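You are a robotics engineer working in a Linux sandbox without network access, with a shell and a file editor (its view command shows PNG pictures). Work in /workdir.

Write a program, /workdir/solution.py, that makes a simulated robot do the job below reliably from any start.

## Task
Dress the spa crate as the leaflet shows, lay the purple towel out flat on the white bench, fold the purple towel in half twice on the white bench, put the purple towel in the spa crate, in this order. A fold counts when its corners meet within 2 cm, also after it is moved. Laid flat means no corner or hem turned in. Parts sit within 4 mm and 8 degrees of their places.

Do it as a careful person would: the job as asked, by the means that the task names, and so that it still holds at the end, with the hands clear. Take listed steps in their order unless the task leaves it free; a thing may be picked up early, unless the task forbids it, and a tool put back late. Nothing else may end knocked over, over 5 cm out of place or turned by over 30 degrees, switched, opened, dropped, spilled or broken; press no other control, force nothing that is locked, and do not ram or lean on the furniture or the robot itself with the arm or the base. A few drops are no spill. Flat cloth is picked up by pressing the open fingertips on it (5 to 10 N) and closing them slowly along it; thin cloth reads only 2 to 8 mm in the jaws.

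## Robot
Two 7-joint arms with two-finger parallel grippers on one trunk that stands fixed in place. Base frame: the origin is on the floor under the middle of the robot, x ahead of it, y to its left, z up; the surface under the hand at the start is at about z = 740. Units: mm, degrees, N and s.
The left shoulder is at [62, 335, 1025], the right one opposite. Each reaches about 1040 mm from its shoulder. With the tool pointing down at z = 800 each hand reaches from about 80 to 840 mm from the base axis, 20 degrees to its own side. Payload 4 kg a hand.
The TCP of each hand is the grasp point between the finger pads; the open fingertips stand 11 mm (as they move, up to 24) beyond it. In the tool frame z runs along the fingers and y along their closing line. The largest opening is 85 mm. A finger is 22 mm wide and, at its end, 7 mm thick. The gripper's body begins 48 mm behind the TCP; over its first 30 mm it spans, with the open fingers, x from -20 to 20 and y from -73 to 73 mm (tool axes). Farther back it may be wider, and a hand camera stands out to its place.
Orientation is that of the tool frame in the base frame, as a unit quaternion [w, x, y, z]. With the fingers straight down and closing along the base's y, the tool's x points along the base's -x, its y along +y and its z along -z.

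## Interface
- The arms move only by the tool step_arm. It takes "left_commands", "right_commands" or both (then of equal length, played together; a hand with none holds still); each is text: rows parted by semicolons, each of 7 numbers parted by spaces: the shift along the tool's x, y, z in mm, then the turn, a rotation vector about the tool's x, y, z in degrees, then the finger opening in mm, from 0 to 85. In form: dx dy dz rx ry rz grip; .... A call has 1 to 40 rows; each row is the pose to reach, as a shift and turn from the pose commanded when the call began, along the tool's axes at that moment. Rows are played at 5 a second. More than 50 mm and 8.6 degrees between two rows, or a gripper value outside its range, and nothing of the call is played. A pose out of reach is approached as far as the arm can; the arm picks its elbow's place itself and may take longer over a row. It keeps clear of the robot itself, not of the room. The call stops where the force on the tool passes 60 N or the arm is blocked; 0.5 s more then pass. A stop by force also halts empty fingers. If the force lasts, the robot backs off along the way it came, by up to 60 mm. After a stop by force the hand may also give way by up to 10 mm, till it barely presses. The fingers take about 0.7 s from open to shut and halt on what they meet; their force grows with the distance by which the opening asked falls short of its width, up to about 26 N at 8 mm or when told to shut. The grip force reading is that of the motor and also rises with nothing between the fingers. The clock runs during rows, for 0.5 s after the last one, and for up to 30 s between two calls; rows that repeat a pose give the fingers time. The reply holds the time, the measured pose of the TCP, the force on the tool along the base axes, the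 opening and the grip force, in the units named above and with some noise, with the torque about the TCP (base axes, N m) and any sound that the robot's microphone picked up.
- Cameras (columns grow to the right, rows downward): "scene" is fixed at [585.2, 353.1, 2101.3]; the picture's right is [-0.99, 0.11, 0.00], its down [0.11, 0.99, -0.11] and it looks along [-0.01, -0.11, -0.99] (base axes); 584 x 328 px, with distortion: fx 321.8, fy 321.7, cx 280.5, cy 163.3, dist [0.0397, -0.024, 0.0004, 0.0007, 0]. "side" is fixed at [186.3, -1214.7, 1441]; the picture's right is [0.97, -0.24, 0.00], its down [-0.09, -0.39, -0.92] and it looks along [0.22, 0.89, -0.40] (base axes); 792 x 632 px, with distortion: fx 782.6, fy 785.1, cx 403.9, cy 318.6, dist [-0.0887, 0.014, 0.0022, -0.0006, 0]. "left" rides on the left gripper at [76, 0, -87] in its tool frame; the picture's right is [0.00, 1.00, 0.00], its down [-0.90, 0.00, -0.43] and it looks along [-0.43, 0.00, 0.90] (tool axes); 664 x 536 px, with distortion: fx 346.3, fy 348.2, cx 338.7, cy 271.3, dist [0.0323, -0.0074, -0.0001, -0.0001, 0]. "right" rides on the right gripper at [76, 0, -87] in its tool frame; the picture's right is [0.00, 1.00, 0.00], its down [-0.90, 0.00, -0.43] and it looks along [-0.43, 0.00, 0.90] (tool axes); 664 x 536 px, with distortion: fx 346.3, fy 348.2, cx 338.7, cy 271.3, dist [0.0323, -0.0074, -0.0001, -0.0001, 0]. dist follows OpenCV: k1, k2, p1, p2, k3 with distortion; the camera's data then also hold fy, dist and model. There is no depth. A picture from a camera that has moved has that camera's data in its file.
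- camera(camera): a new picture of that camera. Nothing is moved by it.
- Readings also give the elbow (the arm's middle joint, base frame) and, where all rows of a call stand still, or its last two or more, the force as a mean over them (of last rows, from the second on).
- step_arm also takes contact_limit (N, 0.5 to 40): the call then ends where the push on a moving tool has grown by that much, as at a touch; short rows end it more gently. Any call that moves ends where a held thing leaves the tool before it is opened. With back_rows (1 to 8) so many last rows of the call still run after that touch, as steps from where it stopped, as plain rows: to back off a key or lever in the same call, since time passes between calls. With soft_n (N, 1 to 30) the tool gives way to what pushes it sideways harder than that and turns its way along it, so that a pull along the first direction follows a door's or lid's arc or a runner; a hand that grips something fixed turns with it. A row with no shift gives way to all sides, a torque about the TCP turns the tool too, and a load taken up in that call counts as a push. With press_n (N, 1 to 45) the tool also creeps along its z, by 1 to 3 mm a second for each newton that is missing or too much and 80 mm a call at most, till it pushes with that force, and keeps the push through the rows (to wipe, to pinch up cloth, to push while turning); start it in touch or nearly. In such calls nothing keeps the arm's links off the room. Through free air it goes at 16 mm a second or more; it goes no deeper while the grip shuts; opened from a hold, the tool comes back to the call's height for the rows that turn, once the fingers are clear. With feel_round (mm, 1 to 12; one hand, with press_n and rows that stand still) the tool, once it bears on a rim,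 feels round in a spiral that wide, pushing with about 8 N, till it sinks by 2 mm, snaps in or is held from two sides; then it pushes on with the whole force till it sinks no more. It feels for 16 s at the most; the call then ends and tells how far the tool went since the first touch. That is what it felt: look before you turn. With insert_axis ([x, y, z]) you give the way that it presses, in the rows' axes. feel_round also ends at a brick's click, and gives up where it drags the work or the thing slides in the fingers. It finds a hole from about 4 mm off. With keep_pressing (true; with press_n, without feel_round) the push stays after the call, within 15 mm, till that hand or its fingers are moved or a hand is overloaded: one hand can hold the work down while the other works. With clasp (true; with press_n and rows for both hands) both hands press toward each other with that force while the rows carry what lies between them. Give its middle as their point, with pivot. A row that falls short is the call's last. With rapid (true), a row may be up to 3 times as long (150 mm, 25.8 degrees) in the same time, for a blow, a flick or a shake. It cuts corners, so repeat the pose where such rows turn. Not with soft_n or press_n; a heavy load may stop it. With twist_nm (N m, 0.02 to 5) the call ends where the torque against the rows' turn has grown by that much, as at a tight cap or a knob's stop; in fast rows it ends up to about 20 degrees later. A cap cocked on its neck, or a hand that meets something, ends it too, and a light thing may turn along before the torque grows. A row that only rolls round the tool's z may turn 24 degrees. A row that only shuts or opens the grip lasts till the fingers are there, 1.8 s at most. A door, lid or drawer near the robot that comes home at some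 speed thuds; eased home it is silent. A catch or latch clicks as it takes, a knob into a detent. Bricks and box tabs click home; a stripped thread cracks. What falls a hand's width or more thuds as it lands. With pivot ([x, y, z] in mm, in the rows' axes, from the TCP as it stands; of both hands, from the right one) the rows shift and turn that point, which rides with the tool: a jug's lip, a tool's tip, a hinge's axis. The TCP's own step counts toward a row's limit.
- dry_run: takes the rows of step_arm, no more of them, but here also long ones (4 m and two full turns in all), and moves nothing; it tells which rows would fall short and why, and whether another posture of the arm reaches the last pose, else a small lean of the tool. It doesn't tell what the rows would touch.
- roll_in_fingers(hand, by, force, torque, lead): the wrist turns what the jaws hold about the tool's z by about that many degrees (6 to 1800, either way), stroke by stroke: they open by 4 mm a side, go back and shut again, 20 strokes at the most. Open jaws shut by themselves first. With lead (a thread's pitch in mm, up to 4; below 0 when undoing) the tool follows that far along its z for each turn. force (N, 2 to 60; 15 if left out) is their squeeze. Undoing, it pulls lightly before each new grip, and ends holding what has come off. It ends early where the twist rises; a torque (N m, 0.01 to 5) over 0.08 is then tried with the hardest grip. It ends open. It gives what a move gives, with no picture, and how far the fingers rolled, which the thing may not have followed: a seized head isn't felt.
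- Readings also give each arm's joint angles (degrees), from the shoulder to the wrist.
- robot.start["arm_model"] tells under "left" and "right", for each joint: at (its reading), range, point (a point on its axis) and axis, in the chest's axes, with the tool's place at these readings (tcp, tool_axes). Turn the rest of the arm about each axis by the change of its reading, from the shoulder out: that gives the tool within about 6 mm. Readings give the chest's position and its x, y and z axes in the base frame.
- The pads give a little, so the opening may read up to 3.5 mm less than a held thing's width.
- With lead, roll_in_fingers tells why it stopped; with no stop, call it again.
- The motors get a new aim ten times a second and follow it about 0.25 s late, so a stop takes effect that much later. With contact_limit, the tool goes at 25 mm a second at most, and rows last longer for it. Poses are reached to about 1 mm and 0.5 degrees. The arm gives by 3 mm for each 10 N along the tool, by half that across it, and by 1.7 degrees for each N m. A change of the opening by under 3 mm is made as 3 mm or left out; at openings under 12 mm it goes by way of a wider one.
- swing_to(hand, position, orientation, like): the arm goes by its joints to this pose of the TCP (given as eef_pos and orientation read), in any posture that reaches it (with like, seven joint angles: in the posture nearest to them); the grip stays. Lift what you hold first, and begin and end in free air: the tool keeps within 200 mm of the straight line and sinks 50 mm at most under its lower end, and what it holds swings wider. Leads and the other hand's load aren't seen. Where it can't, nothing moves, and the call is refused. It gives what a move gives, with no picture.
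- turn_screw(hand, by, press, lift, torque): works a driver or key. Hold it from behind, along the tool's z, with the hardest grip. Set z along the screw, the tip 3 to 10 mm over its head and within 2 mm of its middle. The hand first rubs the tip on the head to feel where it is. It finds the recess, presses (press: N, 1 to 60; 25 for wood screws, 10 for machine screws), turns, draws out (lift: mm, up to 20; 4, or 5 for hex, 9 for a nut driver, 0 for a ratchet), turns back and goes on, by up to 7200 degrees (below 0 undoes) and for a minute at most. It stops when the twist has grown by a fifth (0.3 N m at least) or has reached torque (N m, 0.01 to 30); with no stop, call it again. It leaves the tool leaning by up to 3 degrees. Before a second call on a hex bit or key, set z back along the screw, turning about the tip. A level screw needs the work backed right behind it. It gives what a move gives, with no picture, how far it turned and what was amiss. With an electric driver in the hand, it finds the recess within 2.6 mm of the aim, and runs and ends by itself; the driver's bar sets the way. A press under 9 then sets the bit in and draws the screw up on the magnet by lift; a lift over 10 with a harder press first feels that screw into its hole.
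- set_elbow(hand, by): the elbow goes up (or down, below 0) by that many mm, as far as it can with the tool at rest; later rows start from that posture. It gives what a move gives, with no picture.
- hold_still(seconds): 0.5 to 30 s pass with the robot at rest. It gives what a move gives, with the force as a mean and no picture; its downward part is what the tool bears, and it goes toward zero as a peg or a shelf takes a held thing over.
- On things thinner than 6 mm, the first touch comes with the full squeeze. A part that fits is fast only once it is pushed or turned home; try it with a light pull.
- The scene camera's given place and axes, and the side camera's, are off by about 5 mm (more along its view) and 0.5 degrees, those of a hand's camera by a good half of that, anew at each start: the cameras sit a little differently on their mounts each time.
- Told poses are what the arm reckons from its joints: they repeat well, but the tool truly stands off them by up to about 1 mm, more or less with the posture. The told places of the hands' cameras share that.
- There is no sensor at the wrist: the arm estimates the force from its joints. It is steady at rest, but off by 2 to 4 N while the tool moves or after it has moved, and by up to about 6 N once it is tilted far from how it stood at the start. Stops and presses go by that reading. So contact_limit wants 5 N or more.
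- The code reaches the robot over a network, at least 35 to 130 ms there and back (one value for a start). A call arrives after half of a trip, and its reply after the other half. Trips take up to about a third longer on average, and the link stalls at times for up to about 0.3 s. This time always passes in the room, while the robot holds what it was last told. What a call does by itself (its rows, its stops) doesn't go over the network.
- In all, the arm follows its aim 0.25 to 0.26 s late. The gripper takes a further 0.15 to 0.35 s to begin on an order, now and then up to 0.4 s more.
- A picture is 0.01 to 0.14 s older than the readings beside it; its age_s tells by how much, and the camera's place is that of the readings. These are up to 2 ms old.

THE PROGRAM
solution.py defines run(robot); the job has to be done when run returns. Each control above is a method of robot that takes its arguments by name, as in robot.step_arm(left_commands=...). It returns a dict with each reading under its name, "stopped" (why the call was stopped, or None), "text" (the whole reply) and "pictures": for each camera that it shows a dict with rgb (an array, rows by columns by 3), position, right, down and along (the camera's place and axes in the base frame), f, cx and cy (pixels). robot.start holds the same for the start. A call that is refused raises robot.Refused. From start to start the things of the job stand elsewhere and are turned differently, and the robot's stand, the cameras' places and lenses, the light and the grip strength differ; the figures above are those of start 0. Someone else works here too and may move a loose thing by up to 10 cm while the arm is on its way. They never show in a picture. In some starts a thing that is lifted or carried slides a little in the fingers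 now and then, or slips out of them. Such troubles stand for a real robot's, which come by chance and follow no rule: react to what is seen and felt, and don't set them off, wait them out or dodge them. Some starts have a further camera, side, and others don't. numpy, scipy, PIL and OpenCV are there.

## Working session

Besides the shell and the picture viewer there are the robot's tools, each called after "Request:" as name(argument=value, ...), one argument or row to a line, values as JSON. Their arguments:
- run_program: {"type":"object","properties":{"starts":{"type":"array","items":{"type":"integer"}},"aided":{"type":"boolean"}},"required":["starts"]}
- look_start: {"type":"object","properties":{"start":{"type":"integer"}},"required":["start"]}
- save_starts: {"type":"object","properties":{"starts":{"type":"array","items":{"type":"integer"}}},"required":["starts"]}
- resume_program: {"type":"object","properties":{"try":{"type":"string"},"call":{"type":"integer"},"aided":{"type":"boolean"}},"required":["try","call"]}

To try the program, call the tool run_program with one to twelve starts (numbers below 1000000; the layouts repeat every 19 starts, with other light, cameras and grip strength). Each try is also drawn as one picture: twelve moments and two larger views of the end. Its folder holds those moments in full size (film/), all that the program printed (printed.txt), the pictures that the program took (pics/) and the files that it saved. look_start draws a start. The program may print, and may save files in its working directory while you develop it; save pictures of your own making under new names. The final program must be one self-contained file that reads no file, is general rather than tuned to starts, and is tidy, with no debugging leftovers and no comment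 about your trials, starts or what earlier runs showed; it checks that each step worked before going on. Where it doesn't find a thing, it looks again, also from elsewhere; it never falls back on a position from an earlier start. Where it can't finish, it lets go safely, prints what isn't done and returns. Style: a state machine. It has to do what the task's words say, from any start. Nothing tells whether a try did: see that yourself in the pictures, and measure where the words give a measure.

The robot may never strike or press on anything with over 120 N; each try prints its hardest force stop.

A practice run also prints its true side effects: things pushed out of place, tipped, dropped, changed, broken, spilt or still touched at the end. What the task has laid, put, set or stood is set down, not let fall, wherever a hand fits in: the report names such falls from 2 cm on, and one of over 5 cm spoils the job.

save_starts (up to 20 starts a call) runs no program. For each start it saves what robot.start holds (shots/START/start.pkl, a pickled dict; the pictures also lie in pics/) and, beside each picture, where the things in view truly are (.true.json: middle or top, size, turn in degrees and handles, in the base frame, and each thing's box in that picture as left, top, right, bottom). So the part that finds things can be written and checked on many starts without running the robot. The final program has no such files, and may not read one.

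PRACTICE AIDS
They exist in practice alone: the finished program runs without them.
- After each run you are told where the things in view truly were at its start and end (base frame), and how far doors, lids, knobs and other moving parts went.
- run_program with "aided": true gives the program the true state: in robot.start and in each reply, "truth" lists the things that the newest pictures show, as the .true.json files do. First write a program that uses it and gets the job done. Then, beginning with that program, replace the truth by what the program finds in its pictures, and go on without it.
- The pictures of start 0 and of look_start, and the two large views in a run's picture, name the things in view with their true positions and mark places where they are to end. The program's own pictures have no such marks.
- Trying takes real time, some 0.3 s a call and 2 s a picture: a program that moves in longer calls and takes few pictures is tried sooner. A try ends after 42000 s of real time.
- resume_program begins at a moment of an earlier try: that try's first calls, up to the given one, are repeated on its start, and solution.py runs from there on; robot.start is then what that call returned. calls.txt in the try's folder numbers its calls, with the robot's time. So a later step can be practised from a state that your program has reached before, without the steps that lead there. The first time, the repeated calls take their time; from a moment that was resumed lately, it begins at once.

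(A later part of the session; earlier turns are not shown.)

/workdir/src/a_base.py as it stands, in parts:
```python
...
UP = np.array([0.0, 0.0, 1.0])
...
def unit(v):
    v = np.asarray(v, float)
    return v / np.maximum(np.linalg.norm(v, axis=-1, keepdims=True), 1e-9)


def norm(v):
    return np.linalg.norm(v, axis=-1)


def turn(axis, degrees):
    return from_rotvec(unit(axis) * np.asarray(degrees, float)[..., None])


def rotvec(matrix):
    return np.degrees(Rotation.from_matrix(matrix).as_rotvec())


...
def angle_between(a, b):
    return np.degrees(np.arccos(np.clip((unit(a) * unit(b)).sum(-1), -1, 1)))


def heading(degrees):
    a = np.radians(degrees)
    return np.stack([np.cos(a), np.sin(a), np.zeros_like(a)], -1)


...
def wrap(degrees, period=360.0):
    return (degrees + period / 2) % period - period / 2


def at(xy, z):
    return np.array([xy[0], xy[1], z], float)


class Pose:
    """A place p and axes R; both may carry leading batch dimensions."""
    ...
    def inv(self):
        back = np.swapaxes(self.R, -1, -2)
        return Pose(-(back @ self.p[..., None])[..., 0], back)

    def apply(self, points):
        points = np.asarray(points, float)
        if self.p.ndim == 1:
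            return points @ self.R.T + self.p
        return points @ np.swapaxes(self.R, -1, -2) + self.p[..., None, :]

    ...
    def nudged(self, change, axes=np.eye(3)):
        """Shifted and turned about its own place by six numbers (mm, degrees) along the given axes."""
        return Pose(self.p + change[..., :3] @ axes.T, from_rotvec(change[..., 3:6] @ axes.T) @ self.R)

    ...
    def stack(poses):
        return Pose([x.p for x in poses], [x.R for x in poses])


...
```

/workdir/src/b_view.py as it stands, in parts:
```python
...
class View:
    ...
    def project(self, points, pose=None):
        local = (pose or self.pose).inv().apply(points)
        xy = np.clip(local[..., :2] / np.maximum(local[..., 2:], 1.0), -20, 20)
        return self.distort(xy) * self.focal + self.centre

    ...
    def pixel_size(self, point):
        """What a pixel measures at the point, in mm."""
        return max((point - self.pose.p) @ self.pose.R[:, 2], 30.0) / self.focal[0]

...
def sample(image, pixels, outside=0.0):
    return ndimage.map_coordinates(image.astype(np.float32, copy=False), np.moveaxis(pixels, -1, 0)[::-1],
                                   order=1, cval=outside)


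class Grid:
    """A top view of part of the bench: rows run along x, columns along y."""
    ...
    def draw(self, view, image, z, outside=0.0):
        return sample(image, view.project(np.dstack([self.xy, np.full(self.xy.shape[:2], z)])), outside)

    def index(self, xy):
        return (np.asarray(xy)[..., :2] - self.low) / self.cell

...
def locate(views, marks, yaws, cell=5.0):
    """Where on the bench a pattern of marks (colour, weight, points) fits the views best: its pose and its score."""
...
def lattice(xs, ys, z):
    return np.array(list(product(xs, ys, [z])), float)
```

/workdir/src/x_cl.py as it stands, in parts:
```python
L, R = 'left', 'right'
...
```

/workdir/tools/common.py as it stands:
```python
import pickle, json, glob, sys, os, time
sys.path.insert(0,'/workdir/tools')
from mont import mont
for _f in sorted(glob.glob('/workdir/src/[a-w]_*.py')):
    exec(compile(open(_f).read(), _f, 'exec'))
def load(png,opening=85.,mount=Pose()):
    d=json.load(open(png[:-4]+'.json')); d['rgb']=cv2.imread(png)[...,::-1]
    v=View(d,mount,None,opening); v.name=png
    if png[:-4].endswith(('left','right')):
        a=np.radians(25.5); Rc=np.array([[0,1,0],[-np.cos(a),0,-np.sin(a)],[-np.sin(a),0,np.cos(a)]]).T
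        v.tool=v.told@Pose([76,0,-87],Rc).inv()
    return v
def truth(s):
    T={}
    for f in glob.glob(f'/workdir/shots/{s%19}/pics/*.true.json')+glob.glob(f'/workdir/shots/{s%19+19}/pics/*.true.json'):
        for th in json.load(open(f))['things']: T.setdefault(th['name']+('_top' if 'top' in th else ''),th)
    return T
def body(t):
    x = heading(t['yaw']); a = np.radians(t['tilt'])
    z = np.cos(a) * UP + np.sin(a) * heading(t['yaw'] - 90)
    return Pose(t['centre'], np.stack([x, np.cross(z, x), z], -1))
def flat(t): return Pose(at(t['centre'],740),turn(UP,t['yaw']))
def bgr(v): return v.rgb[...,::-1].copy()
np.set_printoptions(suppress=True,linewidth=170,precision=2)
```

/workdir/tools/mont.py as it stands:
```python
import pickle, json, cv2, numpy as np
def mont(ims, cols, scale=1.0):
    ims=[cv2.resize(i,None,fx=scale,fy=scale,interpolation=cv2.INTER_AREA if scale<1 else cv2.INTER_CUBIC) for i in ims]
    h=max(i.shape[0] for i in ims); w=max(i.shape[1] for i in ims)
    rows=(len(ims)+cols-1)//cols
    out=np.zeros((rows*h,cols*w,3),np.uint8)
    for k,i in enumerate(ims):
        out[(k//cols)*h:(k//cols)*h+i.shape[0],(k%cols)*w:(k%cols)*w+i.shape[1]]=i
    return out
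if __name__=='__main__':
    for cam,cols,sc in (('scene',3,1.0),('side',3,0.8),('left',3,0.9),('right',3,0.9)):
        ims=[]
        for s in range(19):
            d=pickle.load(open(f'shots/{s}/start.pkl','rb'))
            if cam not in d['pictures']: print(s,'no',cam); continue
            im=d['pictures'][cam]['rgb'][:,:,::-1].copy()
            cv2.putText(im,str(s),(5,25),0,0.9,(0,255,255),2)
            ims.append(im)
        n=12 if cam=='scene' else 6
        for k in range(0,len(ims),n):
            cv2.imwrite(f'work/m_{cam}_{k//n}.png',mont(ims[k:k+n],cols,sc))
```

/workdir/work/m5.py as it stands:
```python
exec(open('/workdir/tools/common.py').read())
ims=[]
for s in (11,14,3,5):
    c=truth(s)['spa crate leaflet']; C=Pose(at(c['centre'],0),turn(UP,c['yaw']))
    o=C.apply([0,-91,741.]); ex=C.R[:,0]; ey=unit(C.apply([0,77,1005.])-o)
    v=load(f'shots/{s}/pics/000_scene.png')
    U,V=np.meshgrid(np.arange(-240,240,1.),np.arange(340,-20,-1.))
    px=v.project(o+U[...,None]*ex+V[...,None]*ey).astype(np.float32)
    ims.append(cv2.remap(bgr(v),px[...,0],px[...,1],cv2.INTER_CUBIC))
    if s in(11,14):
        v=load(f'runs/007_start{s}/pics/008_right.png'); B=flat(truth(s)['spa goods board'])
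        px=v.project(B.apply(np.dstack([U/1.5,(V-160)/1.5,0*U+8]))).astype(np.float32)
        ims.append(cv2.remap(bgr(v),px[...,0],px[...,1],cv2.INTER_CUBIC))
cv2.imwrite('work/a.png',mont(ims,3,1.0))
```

View /workdir/work/a.png

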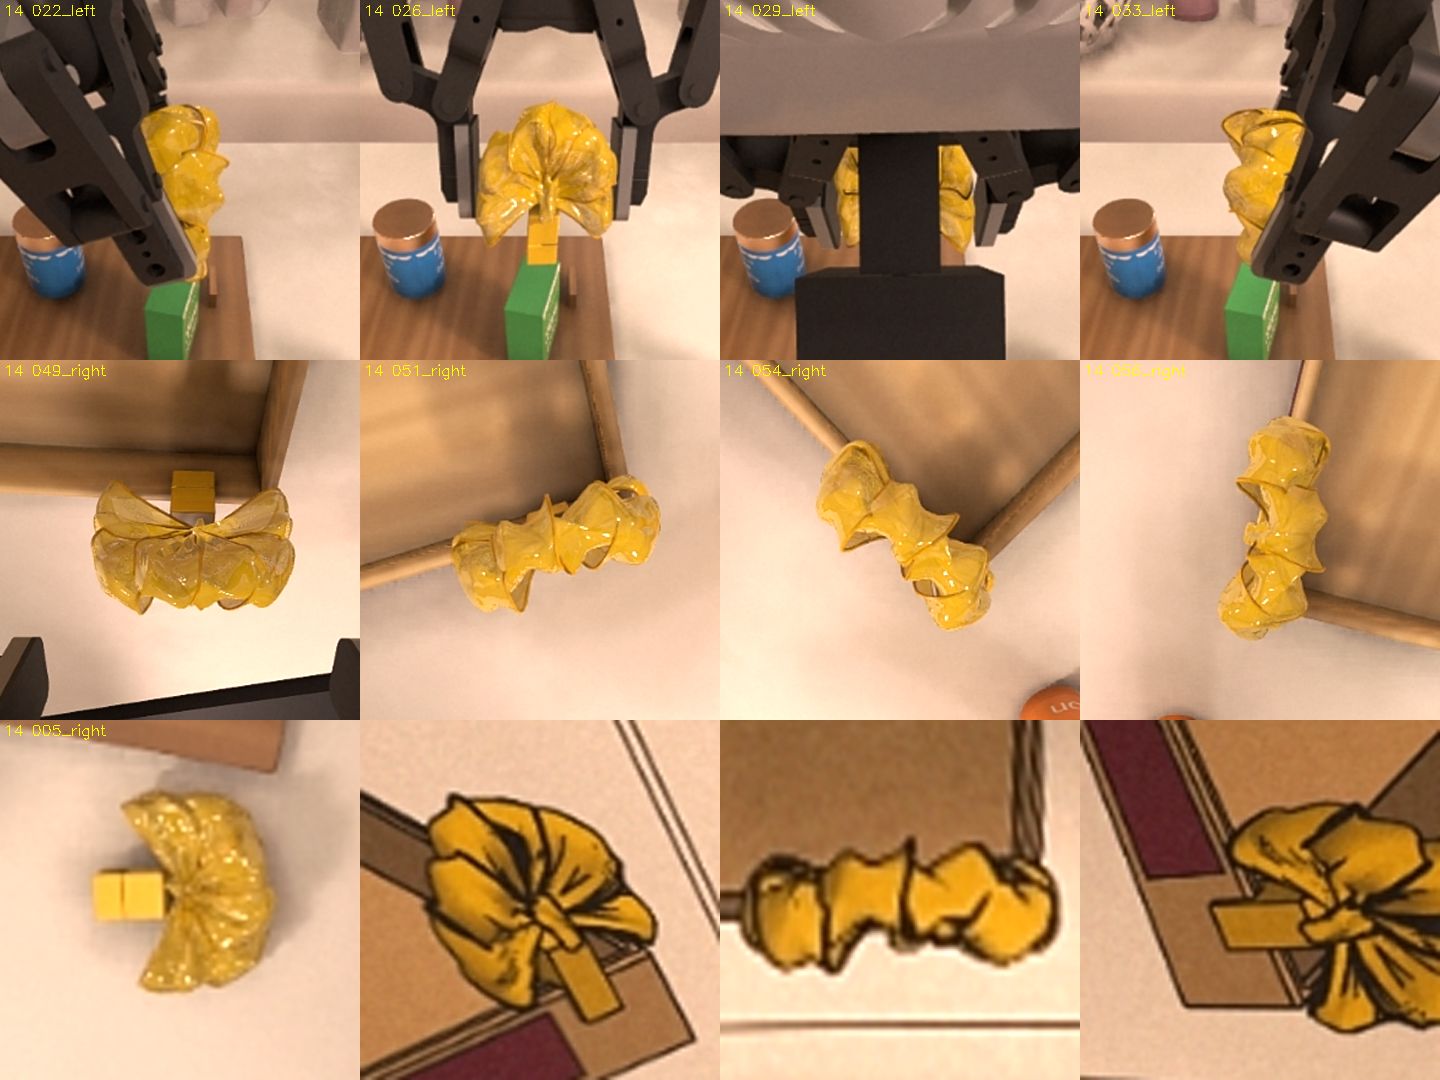

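```bash
cd /workdir; echo "
if os.path.exists('/workdir/work/a.png'): os.remove('/workdir/work/a.png')" >> tools/common.py
python3 - <<'E'
exec(open('/workdir/tools/common.py').read())
for s in range(19):
    T=truth(s); print(s,[ (k,T[k]['centre'],T[k]['yaw']) for k in ('spa crate leaflet','spa crate','spa goods board') if k in T])
E
sed -i 's/for s in (11,14,3,5)/for s in (11,14,0,5)/' work/m5.py; python3 work/m5.py
```

```text
0 [('spa crate leaflet', [875.0, 261.0, 873.0], -84.0), ('spa crate', [465.0, 143.0, 758.0], 110.0), ('spa goods board', [635.0, -180.0, 753.0], -94.0)]
1 [('spa crate', [498.0, 94.0, 758.0], 95.0)]
2 [('spa crate leaflet', [852.0, 277.0, 873.0], -89.0), ('spa crate', [526.0, 110.0, 758.0], -108.0), ('spa goods board', [522.0, -184.0, 753.0], -89.0)]
3 [('spa crate', [651.0, 79.0, 758.0], 90.0), ('spa goods board', [492.0, -172.0, 753.0], -80.0)]
4 [('spa crate', [501.0, 67.0, 758.0], -89.0)]
5 [('spa crate leaflet', [842.0, 230.0, 873.0], -88.0), ('spa crate', [538.0, 99.0, 758.0], -170.0), ('spa goods board', [574.0, -174.0, 753.0], -90.0)]
6 [('spa crate', [567.0, 72.0, 758.0], 86.0)]
7 [('spa crate leaflet', [872.0, 327.0, 873.0], -95.0), ('spa crate', [532.0, 115.0, 758.0], 174.0), ('spa goods board', [541.0, -202.0, 753.0], -84.0)]
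8 [('spa crate', [499.0, 97.0, 758.0], -168.0), ('spa goods board', [583.0, -204.0, 753.0], -99.0)]
9 [('spa crate', [583.0, 104.0, 758.0], -162.0), ('spa goods board', [588.0, -163.0, 753.0], -91.0)]
10 [('spa crate', [634.0, 65.0, 758.0], 102.0), ('spa goods board', [583.0, -180.0, 753.0], -90.0)]
11 [('spa crate leaflet', [876.0, 78.0, 873.0], -97.0), ('spa crate', [596.0, 105.0, 758.0], -180.0), ('spa goods board', [578.0, -179.0, 753.0], -93.0)]
12 [('spa crate', [474.0, 116.0, 758.0], 59.0), ('spa goods board', [504.0, -195.0, 753.0], -71.0)]
13 [('spa crate', [438.0, 106.0, 758.0], 150.0)]
14 [('spa crate', [576.0, 109.0, 758.0], -113.0), ('spa goods board', [583.0, -180.0, 753.0], -90.0)]
15 [('spa crate', [540.0, 124.0, 758.0], 170.0)]
16 [('spa crate leaflet', [852.0, 267.0, 873.0], -93.0), ('spa crate', [514.0, 129.0, 758.0], 161.0), ('spa goods board', [519.0, -147.0, 753.0], -77.0)]
17 [('spa crate', [592.0, 72.0, 758.0], 89.0), ('spa goods board', [498.0, -165.0, 753.0], -98.0)]
18 [('spa crate', [646.0, 136.0, 758.0], 0.0), ('spa goods board', [477.0, -121.0, 753.0], -83.0)]Traceback (most recent call last):
  File "/workdir/work/m5.py", line 4, in <module>
    c=truth(s)['spa crate leaflet']; C=Pose(at(c['centre'],0),turn(UP,c['yaw']))
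      ~~~~~~~~^^^^^^^^^^^^^^^^^^^^^
KeyError: 'spa crate leaflet'
```

View /workdir/work/a.png

```text
The path /workdir/work/a.png does not exist. Please provide a valid path.
```

```bash
cd /workdir; python3 - <<'E'
exec(open('/workdir/tools/common.py').read())
g=Grid((150,-450),(1050,850),3.6); ims=[]
for s in range(19):
    v=load(f'shots/{s}/pics/000_scene.png')
    im=np.dstack([g.draw(v,v.rgb[...,k],750.) for k in (2,1,0)]).astype(np.uint8)[::-1,::-1].copy()
    cv2.putText(im,str(s),(3,18),0,0.7,(0,255,255),2); ims.append(im)
cv2.imwrite('work/a.png',mont(ims,4,1.0))
E
```

```text
(no output)
```

View /workdir/work/a.png

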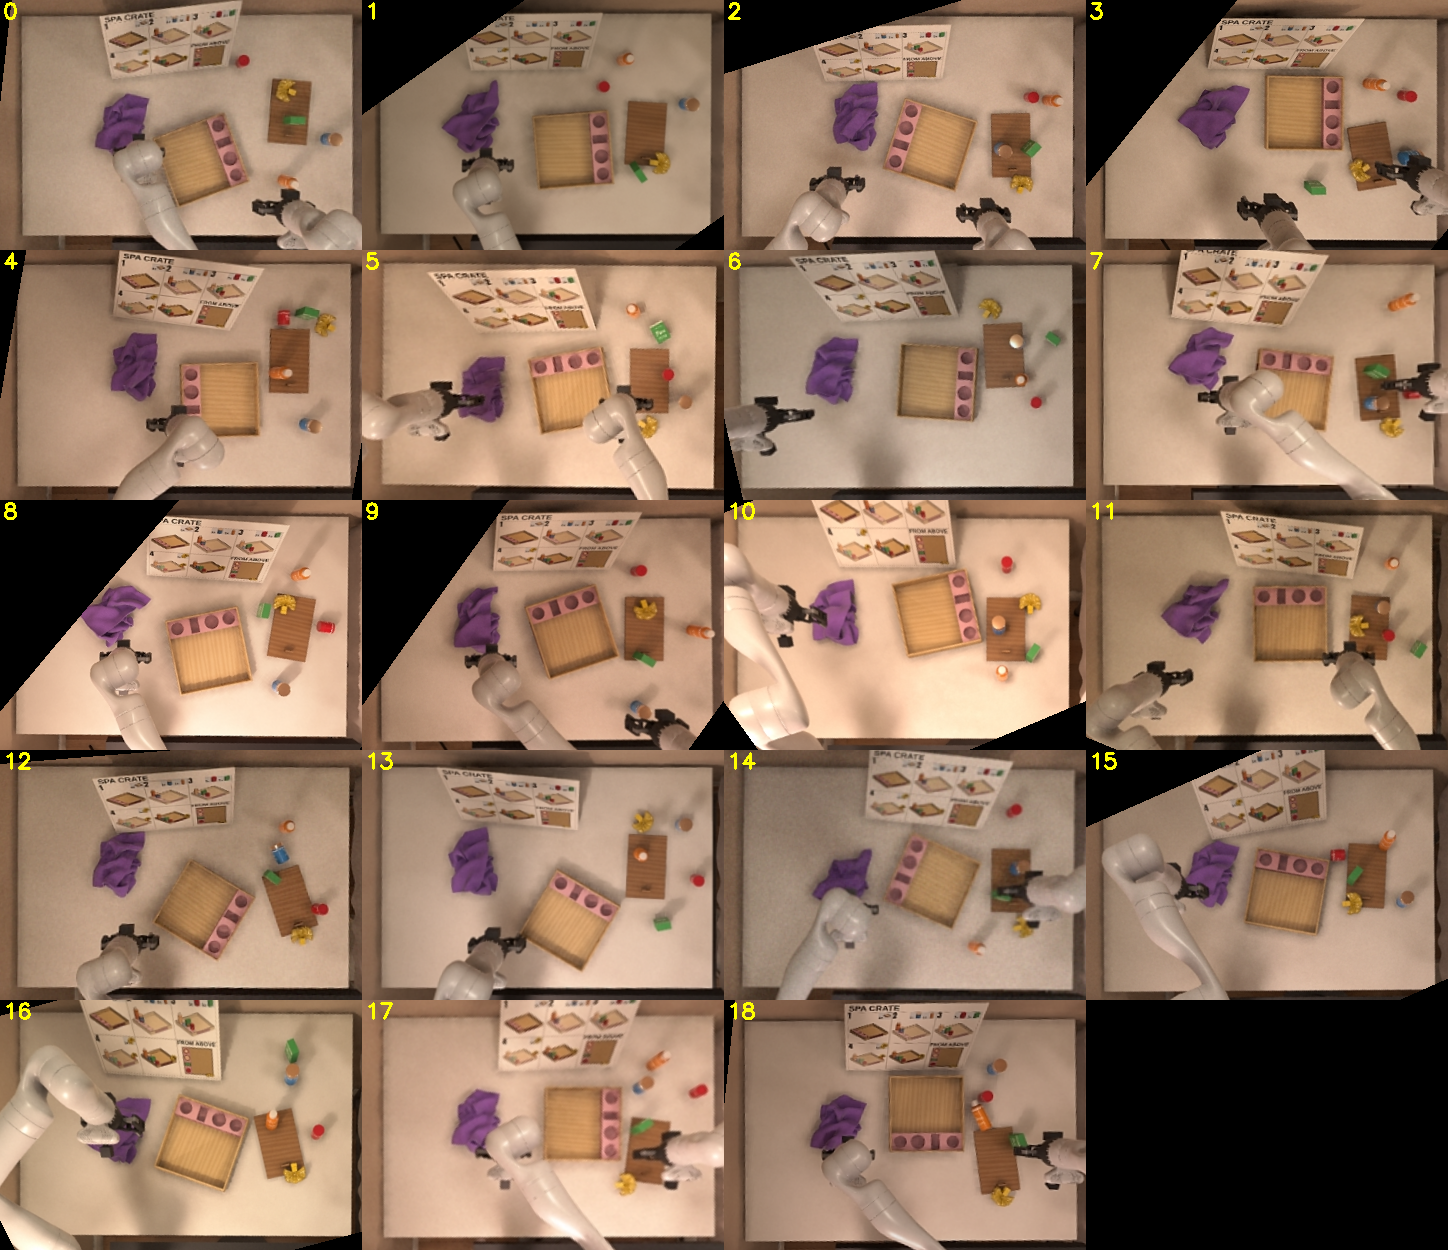

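```bash
cd /workdir; cat > work/m5.py <<'E'
exec(open('/workdir/tools/common.py').read())
ims=[]
U,V=np.meshgrid(np.arange(-240,240,1.),np.arange(340,-20,-1.))
for s in (11,0,5):
    c=truth(s)['spa crate leaflet']; C=Pose(at(c['centre'],0),turn(UP,c['yaw']))
    o=C.apply([0,-91,741.]); ex=C.R[:,0]; ey=unit(C.apply([0,77,1005.])-o)
    v=load(f'shots/{s}/pics/000_scene.png')
    px=v.project(o+U[...,None]*ex+V[...,None]*ey).astype(np.float32)
    ims.append(cv2.remap(bgr(v),px[...,0],px[...,1],cv2.INTER_CUBIC))
for s in(11,14,3):
    v=load(f'runs/007_start{s}/pics/006_right.png'); B=flat(truth(s)['spa goods board'])
    px=v.project(B.apply(np.dstack([U/1.5,(V-160)/1.5,0*U+8]))).astype(np.float32)
    ims.append(cv2.remap(bgr(v),px[...,0],px[...,1],cv2.INTER_CUBIC))
cv2.imwrite('work/a.png',mont(ims,3,1.0))
E
python3 work/m5.py
```

```text
(no output)
```

View /workdir/work/a.png

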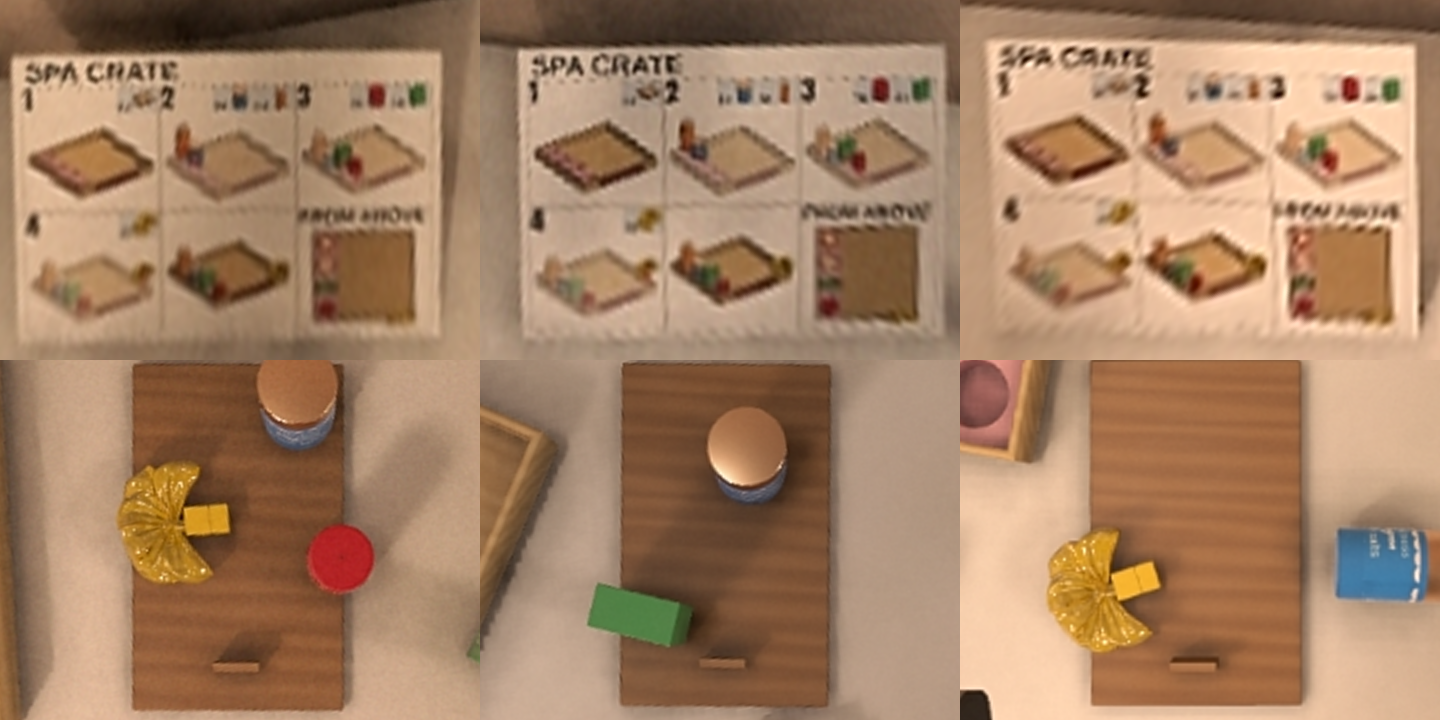

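```bash
cd /workdir; cat > src/c1_crate.py <<'E'


# ---------------------------------------------------------------- the crate, the board and the leaflet
# Each has its frame on the bench under its middle.

CRATE_HALF, WALL, RIM, FLOOR = np.array([135.0, 131.0]), 7.0, 36.0, 5.0
INSERT_EDGE, INSERT_TOP, POCKET_X = -70.0, 31.0, -99.0
POCKETS = {"bottle": (93.0, 22.0), "jar": (31.0, 25.0), "soap": (-31.0, (27.0, 15.0)), "candle": (-93.0, 22.0)}

CRATE_MARKS = [
    ("pink", 1.0, lattice((-118, -80), np.linspace(-115, 115, 9), 30)),
    ("wood", 1.0, lattice(np.linspace(-55, 120, 4), np.linspace(-115, 115, 5), 20)),
    ("white", 0.5, np.vstack([lattice((-152, 152), (-110, 0, 110), 20), lattice((-110, 0, 110), (-148, 148), 20)])),
]
BOARD_MARKS = [
    ("wood", 1.0, lattice((-58, 0, 58), np.linspace(-103, 103, 6), 8)),
    ("white", 0.7, np.vstack([lattice((-82, 82), (-100, -35, 35, 100), 8), lattice((-50, 0, 50), (-127, 127), 8)])),
]


def on_leaflet(places):
    """Points of the leaflet's leaning sheet, from their distances across it and up it."""
    across, up = np.array(places, float).T
    return np.stack([across, up * 0.537 - 91, up * 0.844], -1)


LEAFLET_MARKS = [
    ("wood", 1.0, on_leaflet([(u, v) for u in (122, 147, 172) for v in (30, 62, 94)])),
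    ("wood", 1.0, on_leaflet([(-155, 183), (-135, 183), (-115, 183), (-135, 197), (-15, 68), (10, 68), (0, 82)])),
    ("white", 1.0, on_leaflet([(-70, 30), (70, 30), (200, 30), (200, 94), (68, 94), (-70, 125), (-140, 125), (0, 125),
                               (-70, 150), (70, 150), (-200, 150), (-170, 225), (-100, 225), (50, 270), (150, 270)])),
]


def crate_edges(eye):
    """The crate's edges as seen from a place in its frame: points, the way across which a tone rises, that tone."""
    edges = []

    def line(normal, distance, z, low, high, rise, tone, pitch=9.0):
        normal = np.array(normal, float)
        for along in np.linspace(low, high, int((high - low) / pitch) + 1):
            edges.append((at(normal * distance + np.abs(normal[::-1]) * along, z), at(normal * rise, 0), tone))

    for normal in ((1, 0), (-1, 0), (0, 1), (0, -1)):
        half, length = CRATE_HALF if normal[0] else CRATE_HALF[::-1]
        outside = eye[:2] @ normal - half
        line(normal, half - 0.4, 0.5 if outside > 0 else RIM - 1.5, 12 - length, length - 12, 1, "blue")
        if normal[0] <= 0:
            end = length - 15 if normal[0] else INSERT_EDGE - 8
            line(normal, half - WALL, RIM - 1.5 if outside > -WALL else INSERT_TOP, 15 - length, end, -1, "blue")
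    line((1, 0), INSERT_EDGE, FLOOR if eye[0] > INSERT_EDGE else INSERT_TOP, -105, 105, -1, "blue")
    for y, size in POCKETS.values():
        if np.isscalar(size):
            for way in heading(np.arange(0.0, 360, 15)):
                edges.append((np.array([POCKET_X, y, INSERT_TOP]) + size * way, way, "light"))
            continue
        for side in (1, -1):
            line((side, 0), side * POCKET_X + size[0], INSERT_TOP, y - 10, y + 10, 1, "light", 6)
            line((0, side), side * y + size[1], INSERT_TOP, POCKET_X - 22, POCKET_X + 22, 1, "light", 6)
    return [np.array(column) for column in zip(*edges)]


def match_edges(view, camera, crate, reach, covered):
    """Looks across each edge for its step: the points of those found, their pixels and the edges' normals."""
    points, across, tones = crate_edges(crate.inv().apply(camera.p))
    pixels = view.project(crate.apply(points), camera)
    along = unit(view.project(crate.apply(points + np.cross(across, UP)), camera) - pixels)
    normal = along[:, ::-1] * [1, -1]
    normal *= np.sign((normal * (view.project(crate.apply(points + across), camera) - pixels)).sum(-1))[:, None]
    reach = max(2.5, reach / view.pixel_size(crate.p))
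    steps = np.arange(-reach - 2, reach + 2.1, 0.5)
    probes = pixels[:, None] + steps[:, None] * normal[:, None]
    profile = np.zeros(probes.shape[:2])
    for tone, k in product(set(tones), (-2, 0, 2)):
        profile[tones == tone] += sample(view.tones[tone], (probes + k * along[:, None])[tones == tone]) / 3
    slope = ndimage.gaussian_filter1d(profile, 1.2, order=1) * 2
    peak = slope[:, 3:-3].argmax(1) + 3
    before, top, after = (slope[np.arange(len(peak)), peak + k] for k in (-1, 0, 1))
    offset = steps[peak] + 0.25 * (before - after) / np.minimum(before - 2 * top + after, -1e-6)
    found = pixels + offset[:, None] * normal
    good = (top > 0.025) & (top >= before) & (top >= after)
    good &= (sample(covered, pixels, 1) < 0.1) & (sample(covered, found, 1) < 0.1)
    return points[good], found[good], normal[good]


def fit_crate(views, crate, calibrate=False, covers=None):
    """Fits the crate's edges, and with `calibrate` the camera's mount as well: pose, mount, share of edges that fit."""
    covers = covers or [view.hidden for view in views]
    sigmas = [30, 30, 0.01, 0.001, 0.001, 10] + ([3, 3, 3, 0.3, 0.3, 0.3] if calibrate else [0.001] * 6)
    mount = Pose() if calibrate else views[0].told.inv() @ views[0].pose
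    for reach in (12, 6, 3, 1):
        matches = [match_edges(v, v.told @ mount, crate, reach, cover) for v, cover in zip(views, covers)]

        def residuals(x):
            pose, offset = crate.nudged(x), mount.nudged(x[:, 6:])
            return np.hstack([((v.project(pose.apply(points), v.told @ offset) - pixels) * normal).sum(-1) / 0.6
                              for v, (points, pixels, normal) in zip(views, matches)])

        x, _ = fit(residuals, sigmas, np.array([1.5, 1, 0.7]) * max(1.5, reach))
        agreed = (np.abs(residuals(x[None])) < 2.5).sum()
        crate = crate.nudged(x)
        if reach > 1 and calibrate:
            mount, matches = mount.nudged(x[6:]), None
    shown = [sample(cover, v.project(crate.apply(crate_edges(crate.inv().apply(v.pose.p))[0])), 1) < 0.1
             for v, cover in zip(views, covers)]
    return crate, mount, agreed / max(np.sum(shown), 60)
E
cat > work/t1.py <<'E'
exec(open('/workdir/tools/common.py').read())
for s in range(19):
    T=truth(s); t=time.time()
    vs=[load(f'shots/{s}/pics/000_{c}.png') for c in('scene',)]
    c,sc=locate(vs,CRATE_MARKS,np.arange(0,360,5.)); C=flat(T['spa crate'])
    l,sl=locate(vs,LEAFLET_MARKS,np.arange(-130,-49,3.))
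    print(s,'crate',(c.p-C.p)[:2],round(wrap(c.yaw-C.yaw)),round(sc,2),'leaflet',l.p[:2],round(l.yaw),round(sl,2),(T['spa crate leaflet']['centre'][:2],T['spa crate leaflet']['yaw']) if 'spa crate leaflet' in T else '',round(time.time()-t,1))
for s,fs in ((11,('010','013','015','017','020')),(14,('011','013','016','018','021')),(3,('008','010','013','015','017'))):
    vs=[load(f'runs/007_start{s}/pics/{f}_right.png') for f in fs]; C=flat(truth(s)['spa crate'])
    t=time.time(); c,m,q=fit_crate(vs,C.nudged(np.array([5,-4,0,0,0,2.])),True)
    print(s,c.p-C.p,wrap(c.yaw-C.yaw).round(2),'mount',m.p,rotvec(m.R),round(q,2),round(time.time()-t,1))
    for v in vs:
        v.pose=v.told@m
        c1,_,q=fit_crate([v],c); pts,px,n=match_edges(v,v.pose,c,1,v.hidden)
        r=((px-v.project(c.apply(pts)))*n).sum(-1)*v.pixel_size(c.p+[0,0,30])
        groups={}
        for p,e in zip(pts,r):
            k=('out%.0f'%p[2] if abs(p[0])>134 or abs(p[1])>130 else 'wall%.0f'%p[2] if p[0]<-127 or abs(p[1])>123 else 'edge%.0f'%p[2] if p[0]==-70 else 'p%d'%round((p[1]+93)/62))
            groups.setdefault(k,[]).append(e)
        print('  ',(c1.p-c.p)[:2],round(q,2),' '.join('%s %.1f/%.1f'%(k,np.median(e),np.std(e)) for k,e in sorted(groups.items())))
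E
python3 work/t1.py
```

```text
Traceback (most recent call last):
  File "/workdir/work/t1.py", line 5, in <module>
    c,sc=locate(vs,CRATE_MARKS,np.arange(0,360,5.)); C=flat(T['spa crate'])
                   ^^^^^^^^^^^
NameError: name 'CRATE_MARKS' is not defined
```

```bash
cd /workdir; mv src/c1_crate.py src/c_crate.py; mv src/d_rig.py src/f_rig.py; python3 work/t1.py
```

```text
0 crate [  5. -13.] 0 2.29 leaflet [880. 245.] -85 2.72 ([875.0, 261.0], -84.0) 0.5
1 crate [12.  1.] 0 2.38 leaflet [890. 245.] -91 2.63  0.5
2 crate [-1.  0.] -2 2.41 leaflet [850. 275.] -88 2.65 ([852.0, 277.0], -89.0) 0.5
3 crate [-6. -4.] 0 2.4 leaflet [890. 195.] -91 2.76  0.5
4 crate [14. -7.] -1 2.06 leaflet [875. 215.] -97 2.83  0.5
5 crate [ 2. -4.] 0 2.27 leaflet [845. 220.] -88 2.64 ([842.0, 230.0], -88.0) 0.5
6 crate [-2. 13.] -1 2.17 leaflet [890. 220.] -88 2.65  0.5
7 crate [ 8. -5.] 1 1.96 leaflet [885. 320.] -97 2.82 ([872.0, 327.0], -95.0) 0.5
8 crate [6. 8.] -2 2.33 leaflet [855. 100.] -94 2.8  0.5
9 crate [-8. -9.] 2 2.4 leaflet [890. 160.] -91 2.73  0.5
10 crate [ 6. 20.] -2 2.4 leaflet [910. 225.] -91 2.89  0.5
11 crate [ 4. 10.] 0 2.33 leaflet [875.  85.] -97 2.71 ([876.0, 78.0], -97.0) 0.5
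12 crate [1. 4.] 1 2.41 leaflet [855. 225.] -85 2.77  0.5
13 crate [-3. -1.] 0 2.39 leaflet [870. 275.] -97 2.54  0.5
14 crate [-1. -9.] -2 1.96 leaflet [875. 115.] -97 2.55  0.5
15 crate [-10.   6.] 0 2.37 leaflet [860. 200.] -82 2.77  0.5
16 crate [11. -4.] -1 2.42 leaflet [875. 260.] -94 2.85 ([852.0, 267.0], -93.0) 0.5
17 crate [ 8. -7.] 1 2.4 leaflet [900. 145.] -91 2.72  0.5
18 crate [ -6. -11.] 0 2.44 leaflet [890. 195.] -91 2.85  0.5
11 [ 2.35 -0.49 -0.02] 0.33 mount [-0.48  1.51  3.03] [0.26 0.22 0.29] 0.62 0.3
   [-0.29 -0.1 ] 0.8 edge5 -1.6/1.1 out34 1.1/1.5 p0 0.2/0.9 p1 0.0/0.8 p2 -0.3/0.6 p3 -0.2/0.7 wall31 -0.1/0.2
   [-0.24  1.78] 0.73 edge5 -2.1/0.2 out0 -2.5/0.2 out34 0.9/1.7 p0 -0.2/0.6 p1 0.2/0.7 p2 -0.2/0.7 p3 -0.3/1.0 wall31 0.1/0.2 wall34 1.0/0.1
   [ 0.52 -0.58] 0.61 edge31 -1.7/0.1 out34 0.9/0.3 p0 0.6/1.1 p1 -0.4/1.0 p2 -0.3/0.5 p3 -0.7/0.7 wall31 -0.7/0.5
   [-0.05  0.89] 0.61 out34 0.6/0.4 p0 -0.3/0.6 p1 -0.4/0.5 p2 -0.3/1.0 p3 -0.2/1.2 wall31 0.1/0.4
   [ 0.05 -0.33] 0.68 edge31 -1.7/0.0 out34 0.1/0.2 p0 -0.2/1.2 p1 0.0/1.1 p2 -0.4/0.6 p3 0.1/0.3 wall31 -0.1/0.4
14 [ 0.91 -1.13  0.  ] -0.02 mount [-4.84  1.63 -2.2 ] [-0.1   0.27 -0.38] 0.74 0.2
   [0.24 0.07] 0.93 edge5 0.9/1.1 out34 0.5/0.5 p0 -0.3/1.0 p1 0.3/0.8 p2 -0.3/0.9 p3 0.7/0.8 wall31 -0.1/0.2
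   [-0.01  0.13] 0.83 edge5 0.4/0.3 out34 0.4/1.0 p0 -0.2/1.1 p1 0.4/1.1 p2 -0.2/0.9 p3 -0.3/0.9 wall31 -0.0/0.2
   [0.36 0.03] 0.66 edge31 -1.8/0.0 out34 0.4/0.2 p0 -1.0/0.7 p1 -0.1/1.5 p2 -0.4/0.3 p3 -0.4/0.8 wall31 -0.2/0.4
   [0.06 0.5 ] 0.7 edge31 -1.4/0.0 out34 0.3/0.2 p0 -0.4/0.4 p1 -0.7/0.8 p2 0.6/1.1 wall31 -0.5/0.4
   [-0.15  0.19] 0.56 edge5 -0.1/0.2 out34 0.7/0.4 p0 0.0/1.0 p1 -0.2/1.2 p2 -0.4/0.2 p3 -0.1/1.1 wall31 -0.1/0.5
3 [-1.28  0.15 -0.  ] -0.38 mount [-0.45  3.87  2.92] [-0.18  0.28  0.17] 0.7 0.2
   [ 0.25 -0.24] 0.96 edge31 -1.7/0.1 out0 1.8/0.3 out34 0.6/0.8 p0 -0.6/0.8 p1 -0.3/0.4 p2 -0.5/0.4 p3 -0.6/0.7 wall31 -0.1/0.3 wall34 -0.5/0.2
   [0.06 0.54] 0.92 edge5 -1.7/1.2 out34 0.7/0.5 p0 -0.3/1.2 p1 -0.1/0.7 p2 -0.7/1.0 p3 -0.7/1.1 wall31 0.4/0.2
   [-0.92  0.04] 0.7 out34 0.7/0.2 p2 -0.2/0.5 p3 -0.4/0.4 wall31 0.0/0.1
   [0.71 0.23] 0.56 out34 0.2/0.3 p0 -0.6/0.7 p1 0.4/0.9 p2 0.2/1.2 p3 -0.7/1.1 wall31 0.3/0.5
   [-0.03  0.12] 0.5 out34 0.4/0.1 p0 -0.2/0.9 p1 -0.1/0.6 p2 -0.3/0.5 p3 -0.1/0.9 wall31 0.2/0.4
```

```bash
cd /workdir; cat > work/t2.py <<'E'
exec(open('/workdir/tools/common.py').read())
from scipy.optimize import least_squares
data=[]
for s,fs in ((11,('008','010','013','015','017','020')),(14,('008','011','013','016','018','021')),(3,('008','010','013','015','017'))):
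    vs=[load(f'runs/007_start{s}/pics/{f}_right.png') for f in fs]; C=flat(truth(s)['spa crate'])
    c,m,q=fit_crate(vs,C,True); data.append([vs,c,m,C])
names='outx outy outz outb wallx wally wallz edge top px pitch py r0 r2 r3 sx sy edgelow'.split()
def deform(p,d):
    d=dict(zip(names,d)); q=p.copy(); ax,ay=np.abs(p[:,0]),np.abs(p[:,1])
    out=(ax>134)|(ay>130); wall=~out&((ax>127.5)|(ay>123.5)); edge=~out&~wall&(np.abs(p[:,0]-INSERT_EDGE)<1e-6); pk=~(out|wall|edge)
    q[:,0]+=np.sign(p[:,0])*(d['outx']*(ax>134)+d['wallx']*(wall&(ax>127.5)))+d['edge']*edge+d['edgelow']*edge*(p[:,2]<10)
    q[:,1]+=np.sign(p[:,1])*(d['outy']*(ay>130)+d['wally']*(wall&(ay>123.5)))
    q[:,2]+=d['top']*(p[:,2]==INSERT_TOP)+d['outz']*(out&(p[:,2]>30))+d['outb']*(out&(p[:,2]<3))+d['wallz']*(wall&(p[:,2]>33))
    k=np.round((p[:,1]+93)/62); c=np.stack([0*k+POCKET_X,k*62-93,p[:,2]],-1); w=unit(p-c)
    q[:,0]+=pk*d['px']; q[:,1]+=pk*(d['py']+d['pitch']*(k-1.5))
    for i,n in((0,'r0'),(2,'r2'),(3,'r3')): q+=w*(d[n]*pk*(k==i))[:,None]
    sl=pk&(k==1); q[:,0]+=sl*np.sign(w[:,0])*d['sx']*(np.abs(p-c)[:,0]>26); q[:,1]+=sl*np.sign(w[:,1])*d['sy']*(np.abs(p-c)[:,1]>14)
    return q
M=[[match_edges(v,v.told@m,c,3,v.hidden) for v in vs] for vs,c,m,C in data]
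n=len(names)
def res(x):
    out=[x[:n]/5]
    for i,(vs,c,m,C) in enumerate(data):
        y=x[n+9*i:n+9*i+9]; P=c.nudged(np.array([y[0],y[1],0,0,0,y[2]])); mm=m.nudged(y[3:])
        out+=[mm.p/3,rotvec(mm.R)/0.3]
        for v,(p,px,nn) in zip(vs,M[i]): out.append(((v.project(P.apply(deform(p,x[:n])),v.told@mm)-px)*nn).sum(-1)/0.6)
    return np.hstack(out)
r=least_squares(res,np.zeros(n+27),loss='soft_l1'); r=least_squares(res,r.x,loss='cauchy'); x=r.x
print(dict(zip(names,x[:n].round(2).tolist())), np.median(np.abs(r.fun))*0.6)
for i,(vs,c,m,C) in enumerate(data):
    y=x[n+9*i:n+9*i+9]; mm=m.nudged(y[3:]); print(c.p[:2]+y[:2]-C.p[:2],wrap(c.yaw+y[2]-C.yaw),mm.p,rotvec(mm.R))
E
python3 work/t2.py
```

```text
{'outx': 0.57, 'outy': 0.6, 'outz': -0.14, 'outb': 18.25, 'wallx': 1.01, 'wally': 1.01, 'wallz': 7.68, 'edge': 2.11, 'top': -4.17, 'px': -0.01, 'pitch': 0.0, 'py': -0.02, 'r0': 0.1, 'r2': 0.06, 'r3': 0.06, 'sx': 0.04, 'sy': 0.2, 'edgelow': -0.94} 0.21789351371258334
[ 0.98 -0.01] 0.4163255970119053 [-0.79  1.73  4.46] [0.17 0.11 0.16]
[ 0.55 -0.52] -0.0519321404711377 [-5.71  1.12 -2.46] [-0.27  0.31 -0.28]
[-1.34  0.62] -0.2723676088828313 [0.11 3.27 3.13] [-0.23  0.18  0.03]
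```

```bash
cd /workdir; python3 - <<'E'
s=open('src/c_crate.py').read()
s=s.replace("np.array([135.0, 131.0]), 7.0, 36.0, 5.0","np.array([135.0, 131.0]), 6.0, 36.0, 5.0")
s=s.replace("= -70.0, 31.0, -99.0","= -68.0, 27.0, -99.0")
old=s[s.index("        outside = eye[:2] @ normal - half"):s.index("    for y, size in POCKETS.values():")]
s=s.replace(old,'''        if eye[:2] @ normal < half - WALL:
            line(normal, half + 0.2, RIM - 1.6, 12 - length, length - 12, 1, "blue")
            if normal[0] <= 0:
                line(normal, half - WALL, INSERT_TOP, 15 - length, length - 15 if normal[0] else -76, -1, "blue")
    if eye[0] < INSERT_EDGE:
        line((1, 0), INSERT_EDGE, INSERT_TOP, -105, 105, -1, "blue")
''')
old=s[s.index("def fit_crate"):]
s=s.replace(old,'''def fit_crate(views, crate, calibrate=False, covers=None):
    """Fits the crate's edges, with `calibrate` the camera's mount as well: pose, mount, share of edges that fit."""
    covers = covers or [view.hidden for view in views]
    sigmas = [30, 30, 0.001, 0.001, 0.001, 10] + ([3, 3, 3, 0.3, 0.3, 0.3] if calibrate else [0.001] * 6)
    mount = known = Pose() if calibrate else views[0].told.inv() @ views[0].pose
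    for reach in (12, 6, 3, 2, 1):
        matches = [match_edges(v, v.told @ mount, crate, reach, cover) for v, cover in zip(views, covers)]

        def residuals(x):
            pose, offset = crate.nudged(x), known.nudged(x[:, 6:])
            return np.hstack([((v.project(pose.apply(points), v.told @ offset) - pixels) * normal).sum(-1) / 0.6
                              for v, (points, pixels, normal) in zip(views, matches)])

        x, _ = fit(residuals, sigmas, (16, 8, reach + 1, reach, reach))
        agreed = (np.abs(residuals(x[None])) < 2.5).sum()
        crate, mount = crate.nudged(x), known.nudged(x[6:])
    shown = sum((sample(cover, v.project(crate.apply(crate_edges(crate.inv().apply(v.pose.p))[0])), 1) < 0.1).sum()
                for v, cover in zip(views, covers))
    return crate, mount, agreed / max(shown, 60)
''')
open('src/c_crate.py','w').write(s)
s=open('work/t1.py').read()
s=s[:s.index('for s in range(19)')]+s[s.index('for s,fs in'):]
s=s.replace("p[0]==-70","p[0]==-68").replace("abs(p[1])>123","abs(p[1])>124")
s+='''
    for sub in ([0,1],[0,2],[0,1,3]):
        for v in vs: v.pose=v.told
        c2,m2,q=fit_crate([vs[i] for i in sub],C.nudged(np.array([-8,6,0,0,0,-3.])),True); print('   sub',sub,(c2.p-c.p)[:2],m2.p,rotvec(m2.R),round(q,2))
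'''
open('work/t1.py','w').write(s)
E
python3 work/t1.py
```

```text
11 [ 0.98 -0.04 -0.  ] 0.42 mount [-0.79  1.74  4.43] [0.18 0.12 0.17] 0.91 0.3
   [0.01 0.09] 0.93 out34 0.0/0.7 p0 0.0/0.2 p1 -0.0/1.2 p2 -0.1/0.2 p3 -0.1/0.2 wall27 0.0/0.1
   [ 0.08 -0.02] 0.91 out34 0.0/0.9 p0 0.0/0.3 p1 0.0/0.3 p2 -0.1/0.2 p3 -0.2/0.3 wall27 0.1/0.1
   [0.02 0.17] 0.91 edge27 0.0/0.1 out34 -0.0/0.4 p0 0.2/0.2 p1 0.2/0.5 p2 0.1/0.6 p3 -0.2/0.5 wall27 0.1/0.2
   [-0.03 -0.23] 0.95 edge27 -0.2/0.0 out34 -0.2/0.2 p0 0.2/0.2 p1 -0.6/0.8 p2 0.1/0.5 p3 0.3/0.2 wall27 -0.0/0.1
   [-0.03  0.  ] 0.95 edge27 -0.0/0.1 out34 0.0/0.2 p0 0.2/0.1 p1 0.2/0.6 p2 0.1/0.2 p3 0.2/0.6 wall27 -0.0/0.1
   sub [0, 1] [0.28 0.2 ] [-0.01  1.03  3.6 ] [0.07 0.04 0.04] 0.89
   sub [0, 2] [1.99 0.19] [-0.07  0.    3.76] [0.18 0.1  0.18] 0.9
   sub [0, 1, 3] [0.14 0.05] [-0.62  1.26  4.32] [0.13 0.06 0.32] 0.92
14 [ 0.53 -0.58  0.  ] -0.06 mount [-5.57  1.15 -2.49] [-0.27  0.28 -0.28] 0.96 0.3
   [-0.12  0.05] 0.98 out34 -0.1/0.2 p0 -0.1/0.2 p1 0.1/0.1 p2 -0.1/0.2 p3 0.2/0.2 wall27 -0.1/0.1
   [0.12 0.08] 0.99 out34 0.3/0.2 p0 0.0/0.1 p1 0.1/0.7 p2 0.1/0.2 p3 0.1/0.1 wall27 -0.4/0.2
   [-0.03  0.04] 0.95 edge27 -0.1/0.2 out34 -0.1/0.2 p0 0.3/0.0 p1 0.2/0.6 p2 0.2/0.2 p3 0.1/0.2 wall27 -0.1/0.1
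   [ 0.18 -0.08] 0.93 edge27 -0.0/0.1 out34 -0.2/0.0 p0 0.1/0.4 p1 -0.0/0.5 p2 0.3/0.4 wall27 0.0/0.1
   [-0.08 -0.01] 0.96 out34 -0.1/0.1 p0 0.2/0.2 p1 0.2/0.7 p2 0.2/0.1 p3 0.2/0.1 wall27 -0.0/0.1
   sub [0, 1] [-0.03  0.06] [-5.24  0.25 -2.67] [-0.38  0.14  0.05] 0.97
   sub [0, 2] [ 0.22 -6.59] [ 0.08  3.5  -2.07] [-0.21  0.41 -0.36] 0.96
   sub [0, 1, 3] [-0.    0.09] [-5.66  0.06 -2.86] [-0.41  0.21  0.02] 0.96
3 [-1.36  0.69  0.  ] -0.26 mount [0.12 3.25 3.1 ] [-0.24  0.17  0.03] 0.95 0.3
   [-0.17 -0.13] 0.98 edge27 -0.2/0.1 out34 0.1/0.8 p0 -0.4/0.4 p1 -0.2/0.4 p2 -0.4/0.4 p3 -0.3/0.3 wall27 -0.1/0.6
   [0.15 0.04] 0.96 out34 -0.1/0.3 p0 -0.1/0.2 p1 -0.2/1.1 p2 -0.3/1.0 p3 -0.3/0.6 wall27 0.1/0.2
   [-0.3  -0.16] 0.92 edge27 0.1/0.1 out34 0.2/0.1 p1 1.2/0.1 p2 -0.1/0.5 p3 -0.0/0.4 wall27 -0.1/0.1
   [0.28 0.08] 0.91 edge27 -0.1/0.1 out34 0.0/0.2 p0 0.1/0.8 p1 0.1/0.7 p2 -0.0/0.6 p3 -0.0/0.4 wall27 0.1/0.1
   [ 0.03 -0.  ] 0.92 edge27 -0.1/0.0 out34 0.0/0.2 p0 0.1/0.1 p1 0.1/0.3 p2 0.1/0.3 p3 0.2/0.1 wall27 -0.0/0.1
   sub [0, 1] [ 1.08 -0.47] [0.05 3.56 3.  ] [-0.1   0.26  0.15] 0.97
   sub [0, 2] [-1.   -0.24] [0.03 3.8  3.27] [-0.25  0.16  0.01] 0.94
   sub [0, 1, 3] [-0.29 -0.24] [0.16 4.58 3.35] [-0.12  0.16  0.11] 0.95
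```

```bash
cd /workdir; cat > work/m6.py <<'E'
exec(open('/workdir/tools/common.py').read())
files=[(f,int(f.split('start')[1].split('/')[0])) for f in glob.glob('runs/00[789]*/pics/*_right.png')+glob.glob('runs/00[789]*/pics/*_left.png')]+[(f,int(f.split('/')[1])) for f in glob.glob('shots/*/pics/*_right.png')+glob.glob('shots/*/pics/*_left.png')]
TT={s:truth(s) for s in range(19)}
ims=[]
for name in ('citrus lotion bottle','bath salts jar','red votive candle','guest soap'):
    c=[]
    for f,s in files:
        d=json.load(open(f[:-4]+'.json')); t=TT[s%19].get(name)
        if not t: continue
        B=body(t); e=np.array(d['position']); Rm=np.array([d['right'],d['down'],d['along']]); l=Rm@(B.p-e)
        if l[2]<50 or abs(l[0]/l[2])>0.75 or not -0.6<l[1]/l[2]<0.05: continue
        c.append((norm(np.cross(unit(B.p-e),B.R[:,2]))/norm(l),f,s))
    c.sort(reverse=True); used=set()
    for q,f,s in c:
        if s%19 in used: continue
        used.add(s%19); v=load(f); t=TT[s%19][name]; B=body(t); h=t['size'][2]/2
        w=unit(np.cross(B.R[:,2],v.pose.p-B.p))
        U,V=np.meshgrid(np.arange(-45,45,1/3),np.arange(65,-65,-1/3))
        px=v.project(B.p+U[...,None]*w+V[...,None]*B.R[:,2]).astype(np.float32)
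        im=cv2.convertScaleAbs(cv2.remap(bgr(v),px[...,0],px[...,1],cv2.INTER_CUBIC),alpha=1.3)
        r=t['size'][0]/2; cv2.rectangle(im,(int((45-r)*3),int((65-h)*3)),(int((45+r)*3),int((65+h)*3)),(0,255,0),1)
        cv2.putText(im,'%d %.0f'%(s,angle_between(v.pose.p-B.p,B.R[:,2])),(3,15),0,0.5,(0,255,255),1); ims.append(im)
        if len(used)==(3 if name[0] in 'cb' else 2): break
cv2.imwrite('work/a.png',mont(ims,5,1.0))
E
python3 work/m6.py
```

```text
(no output)
```

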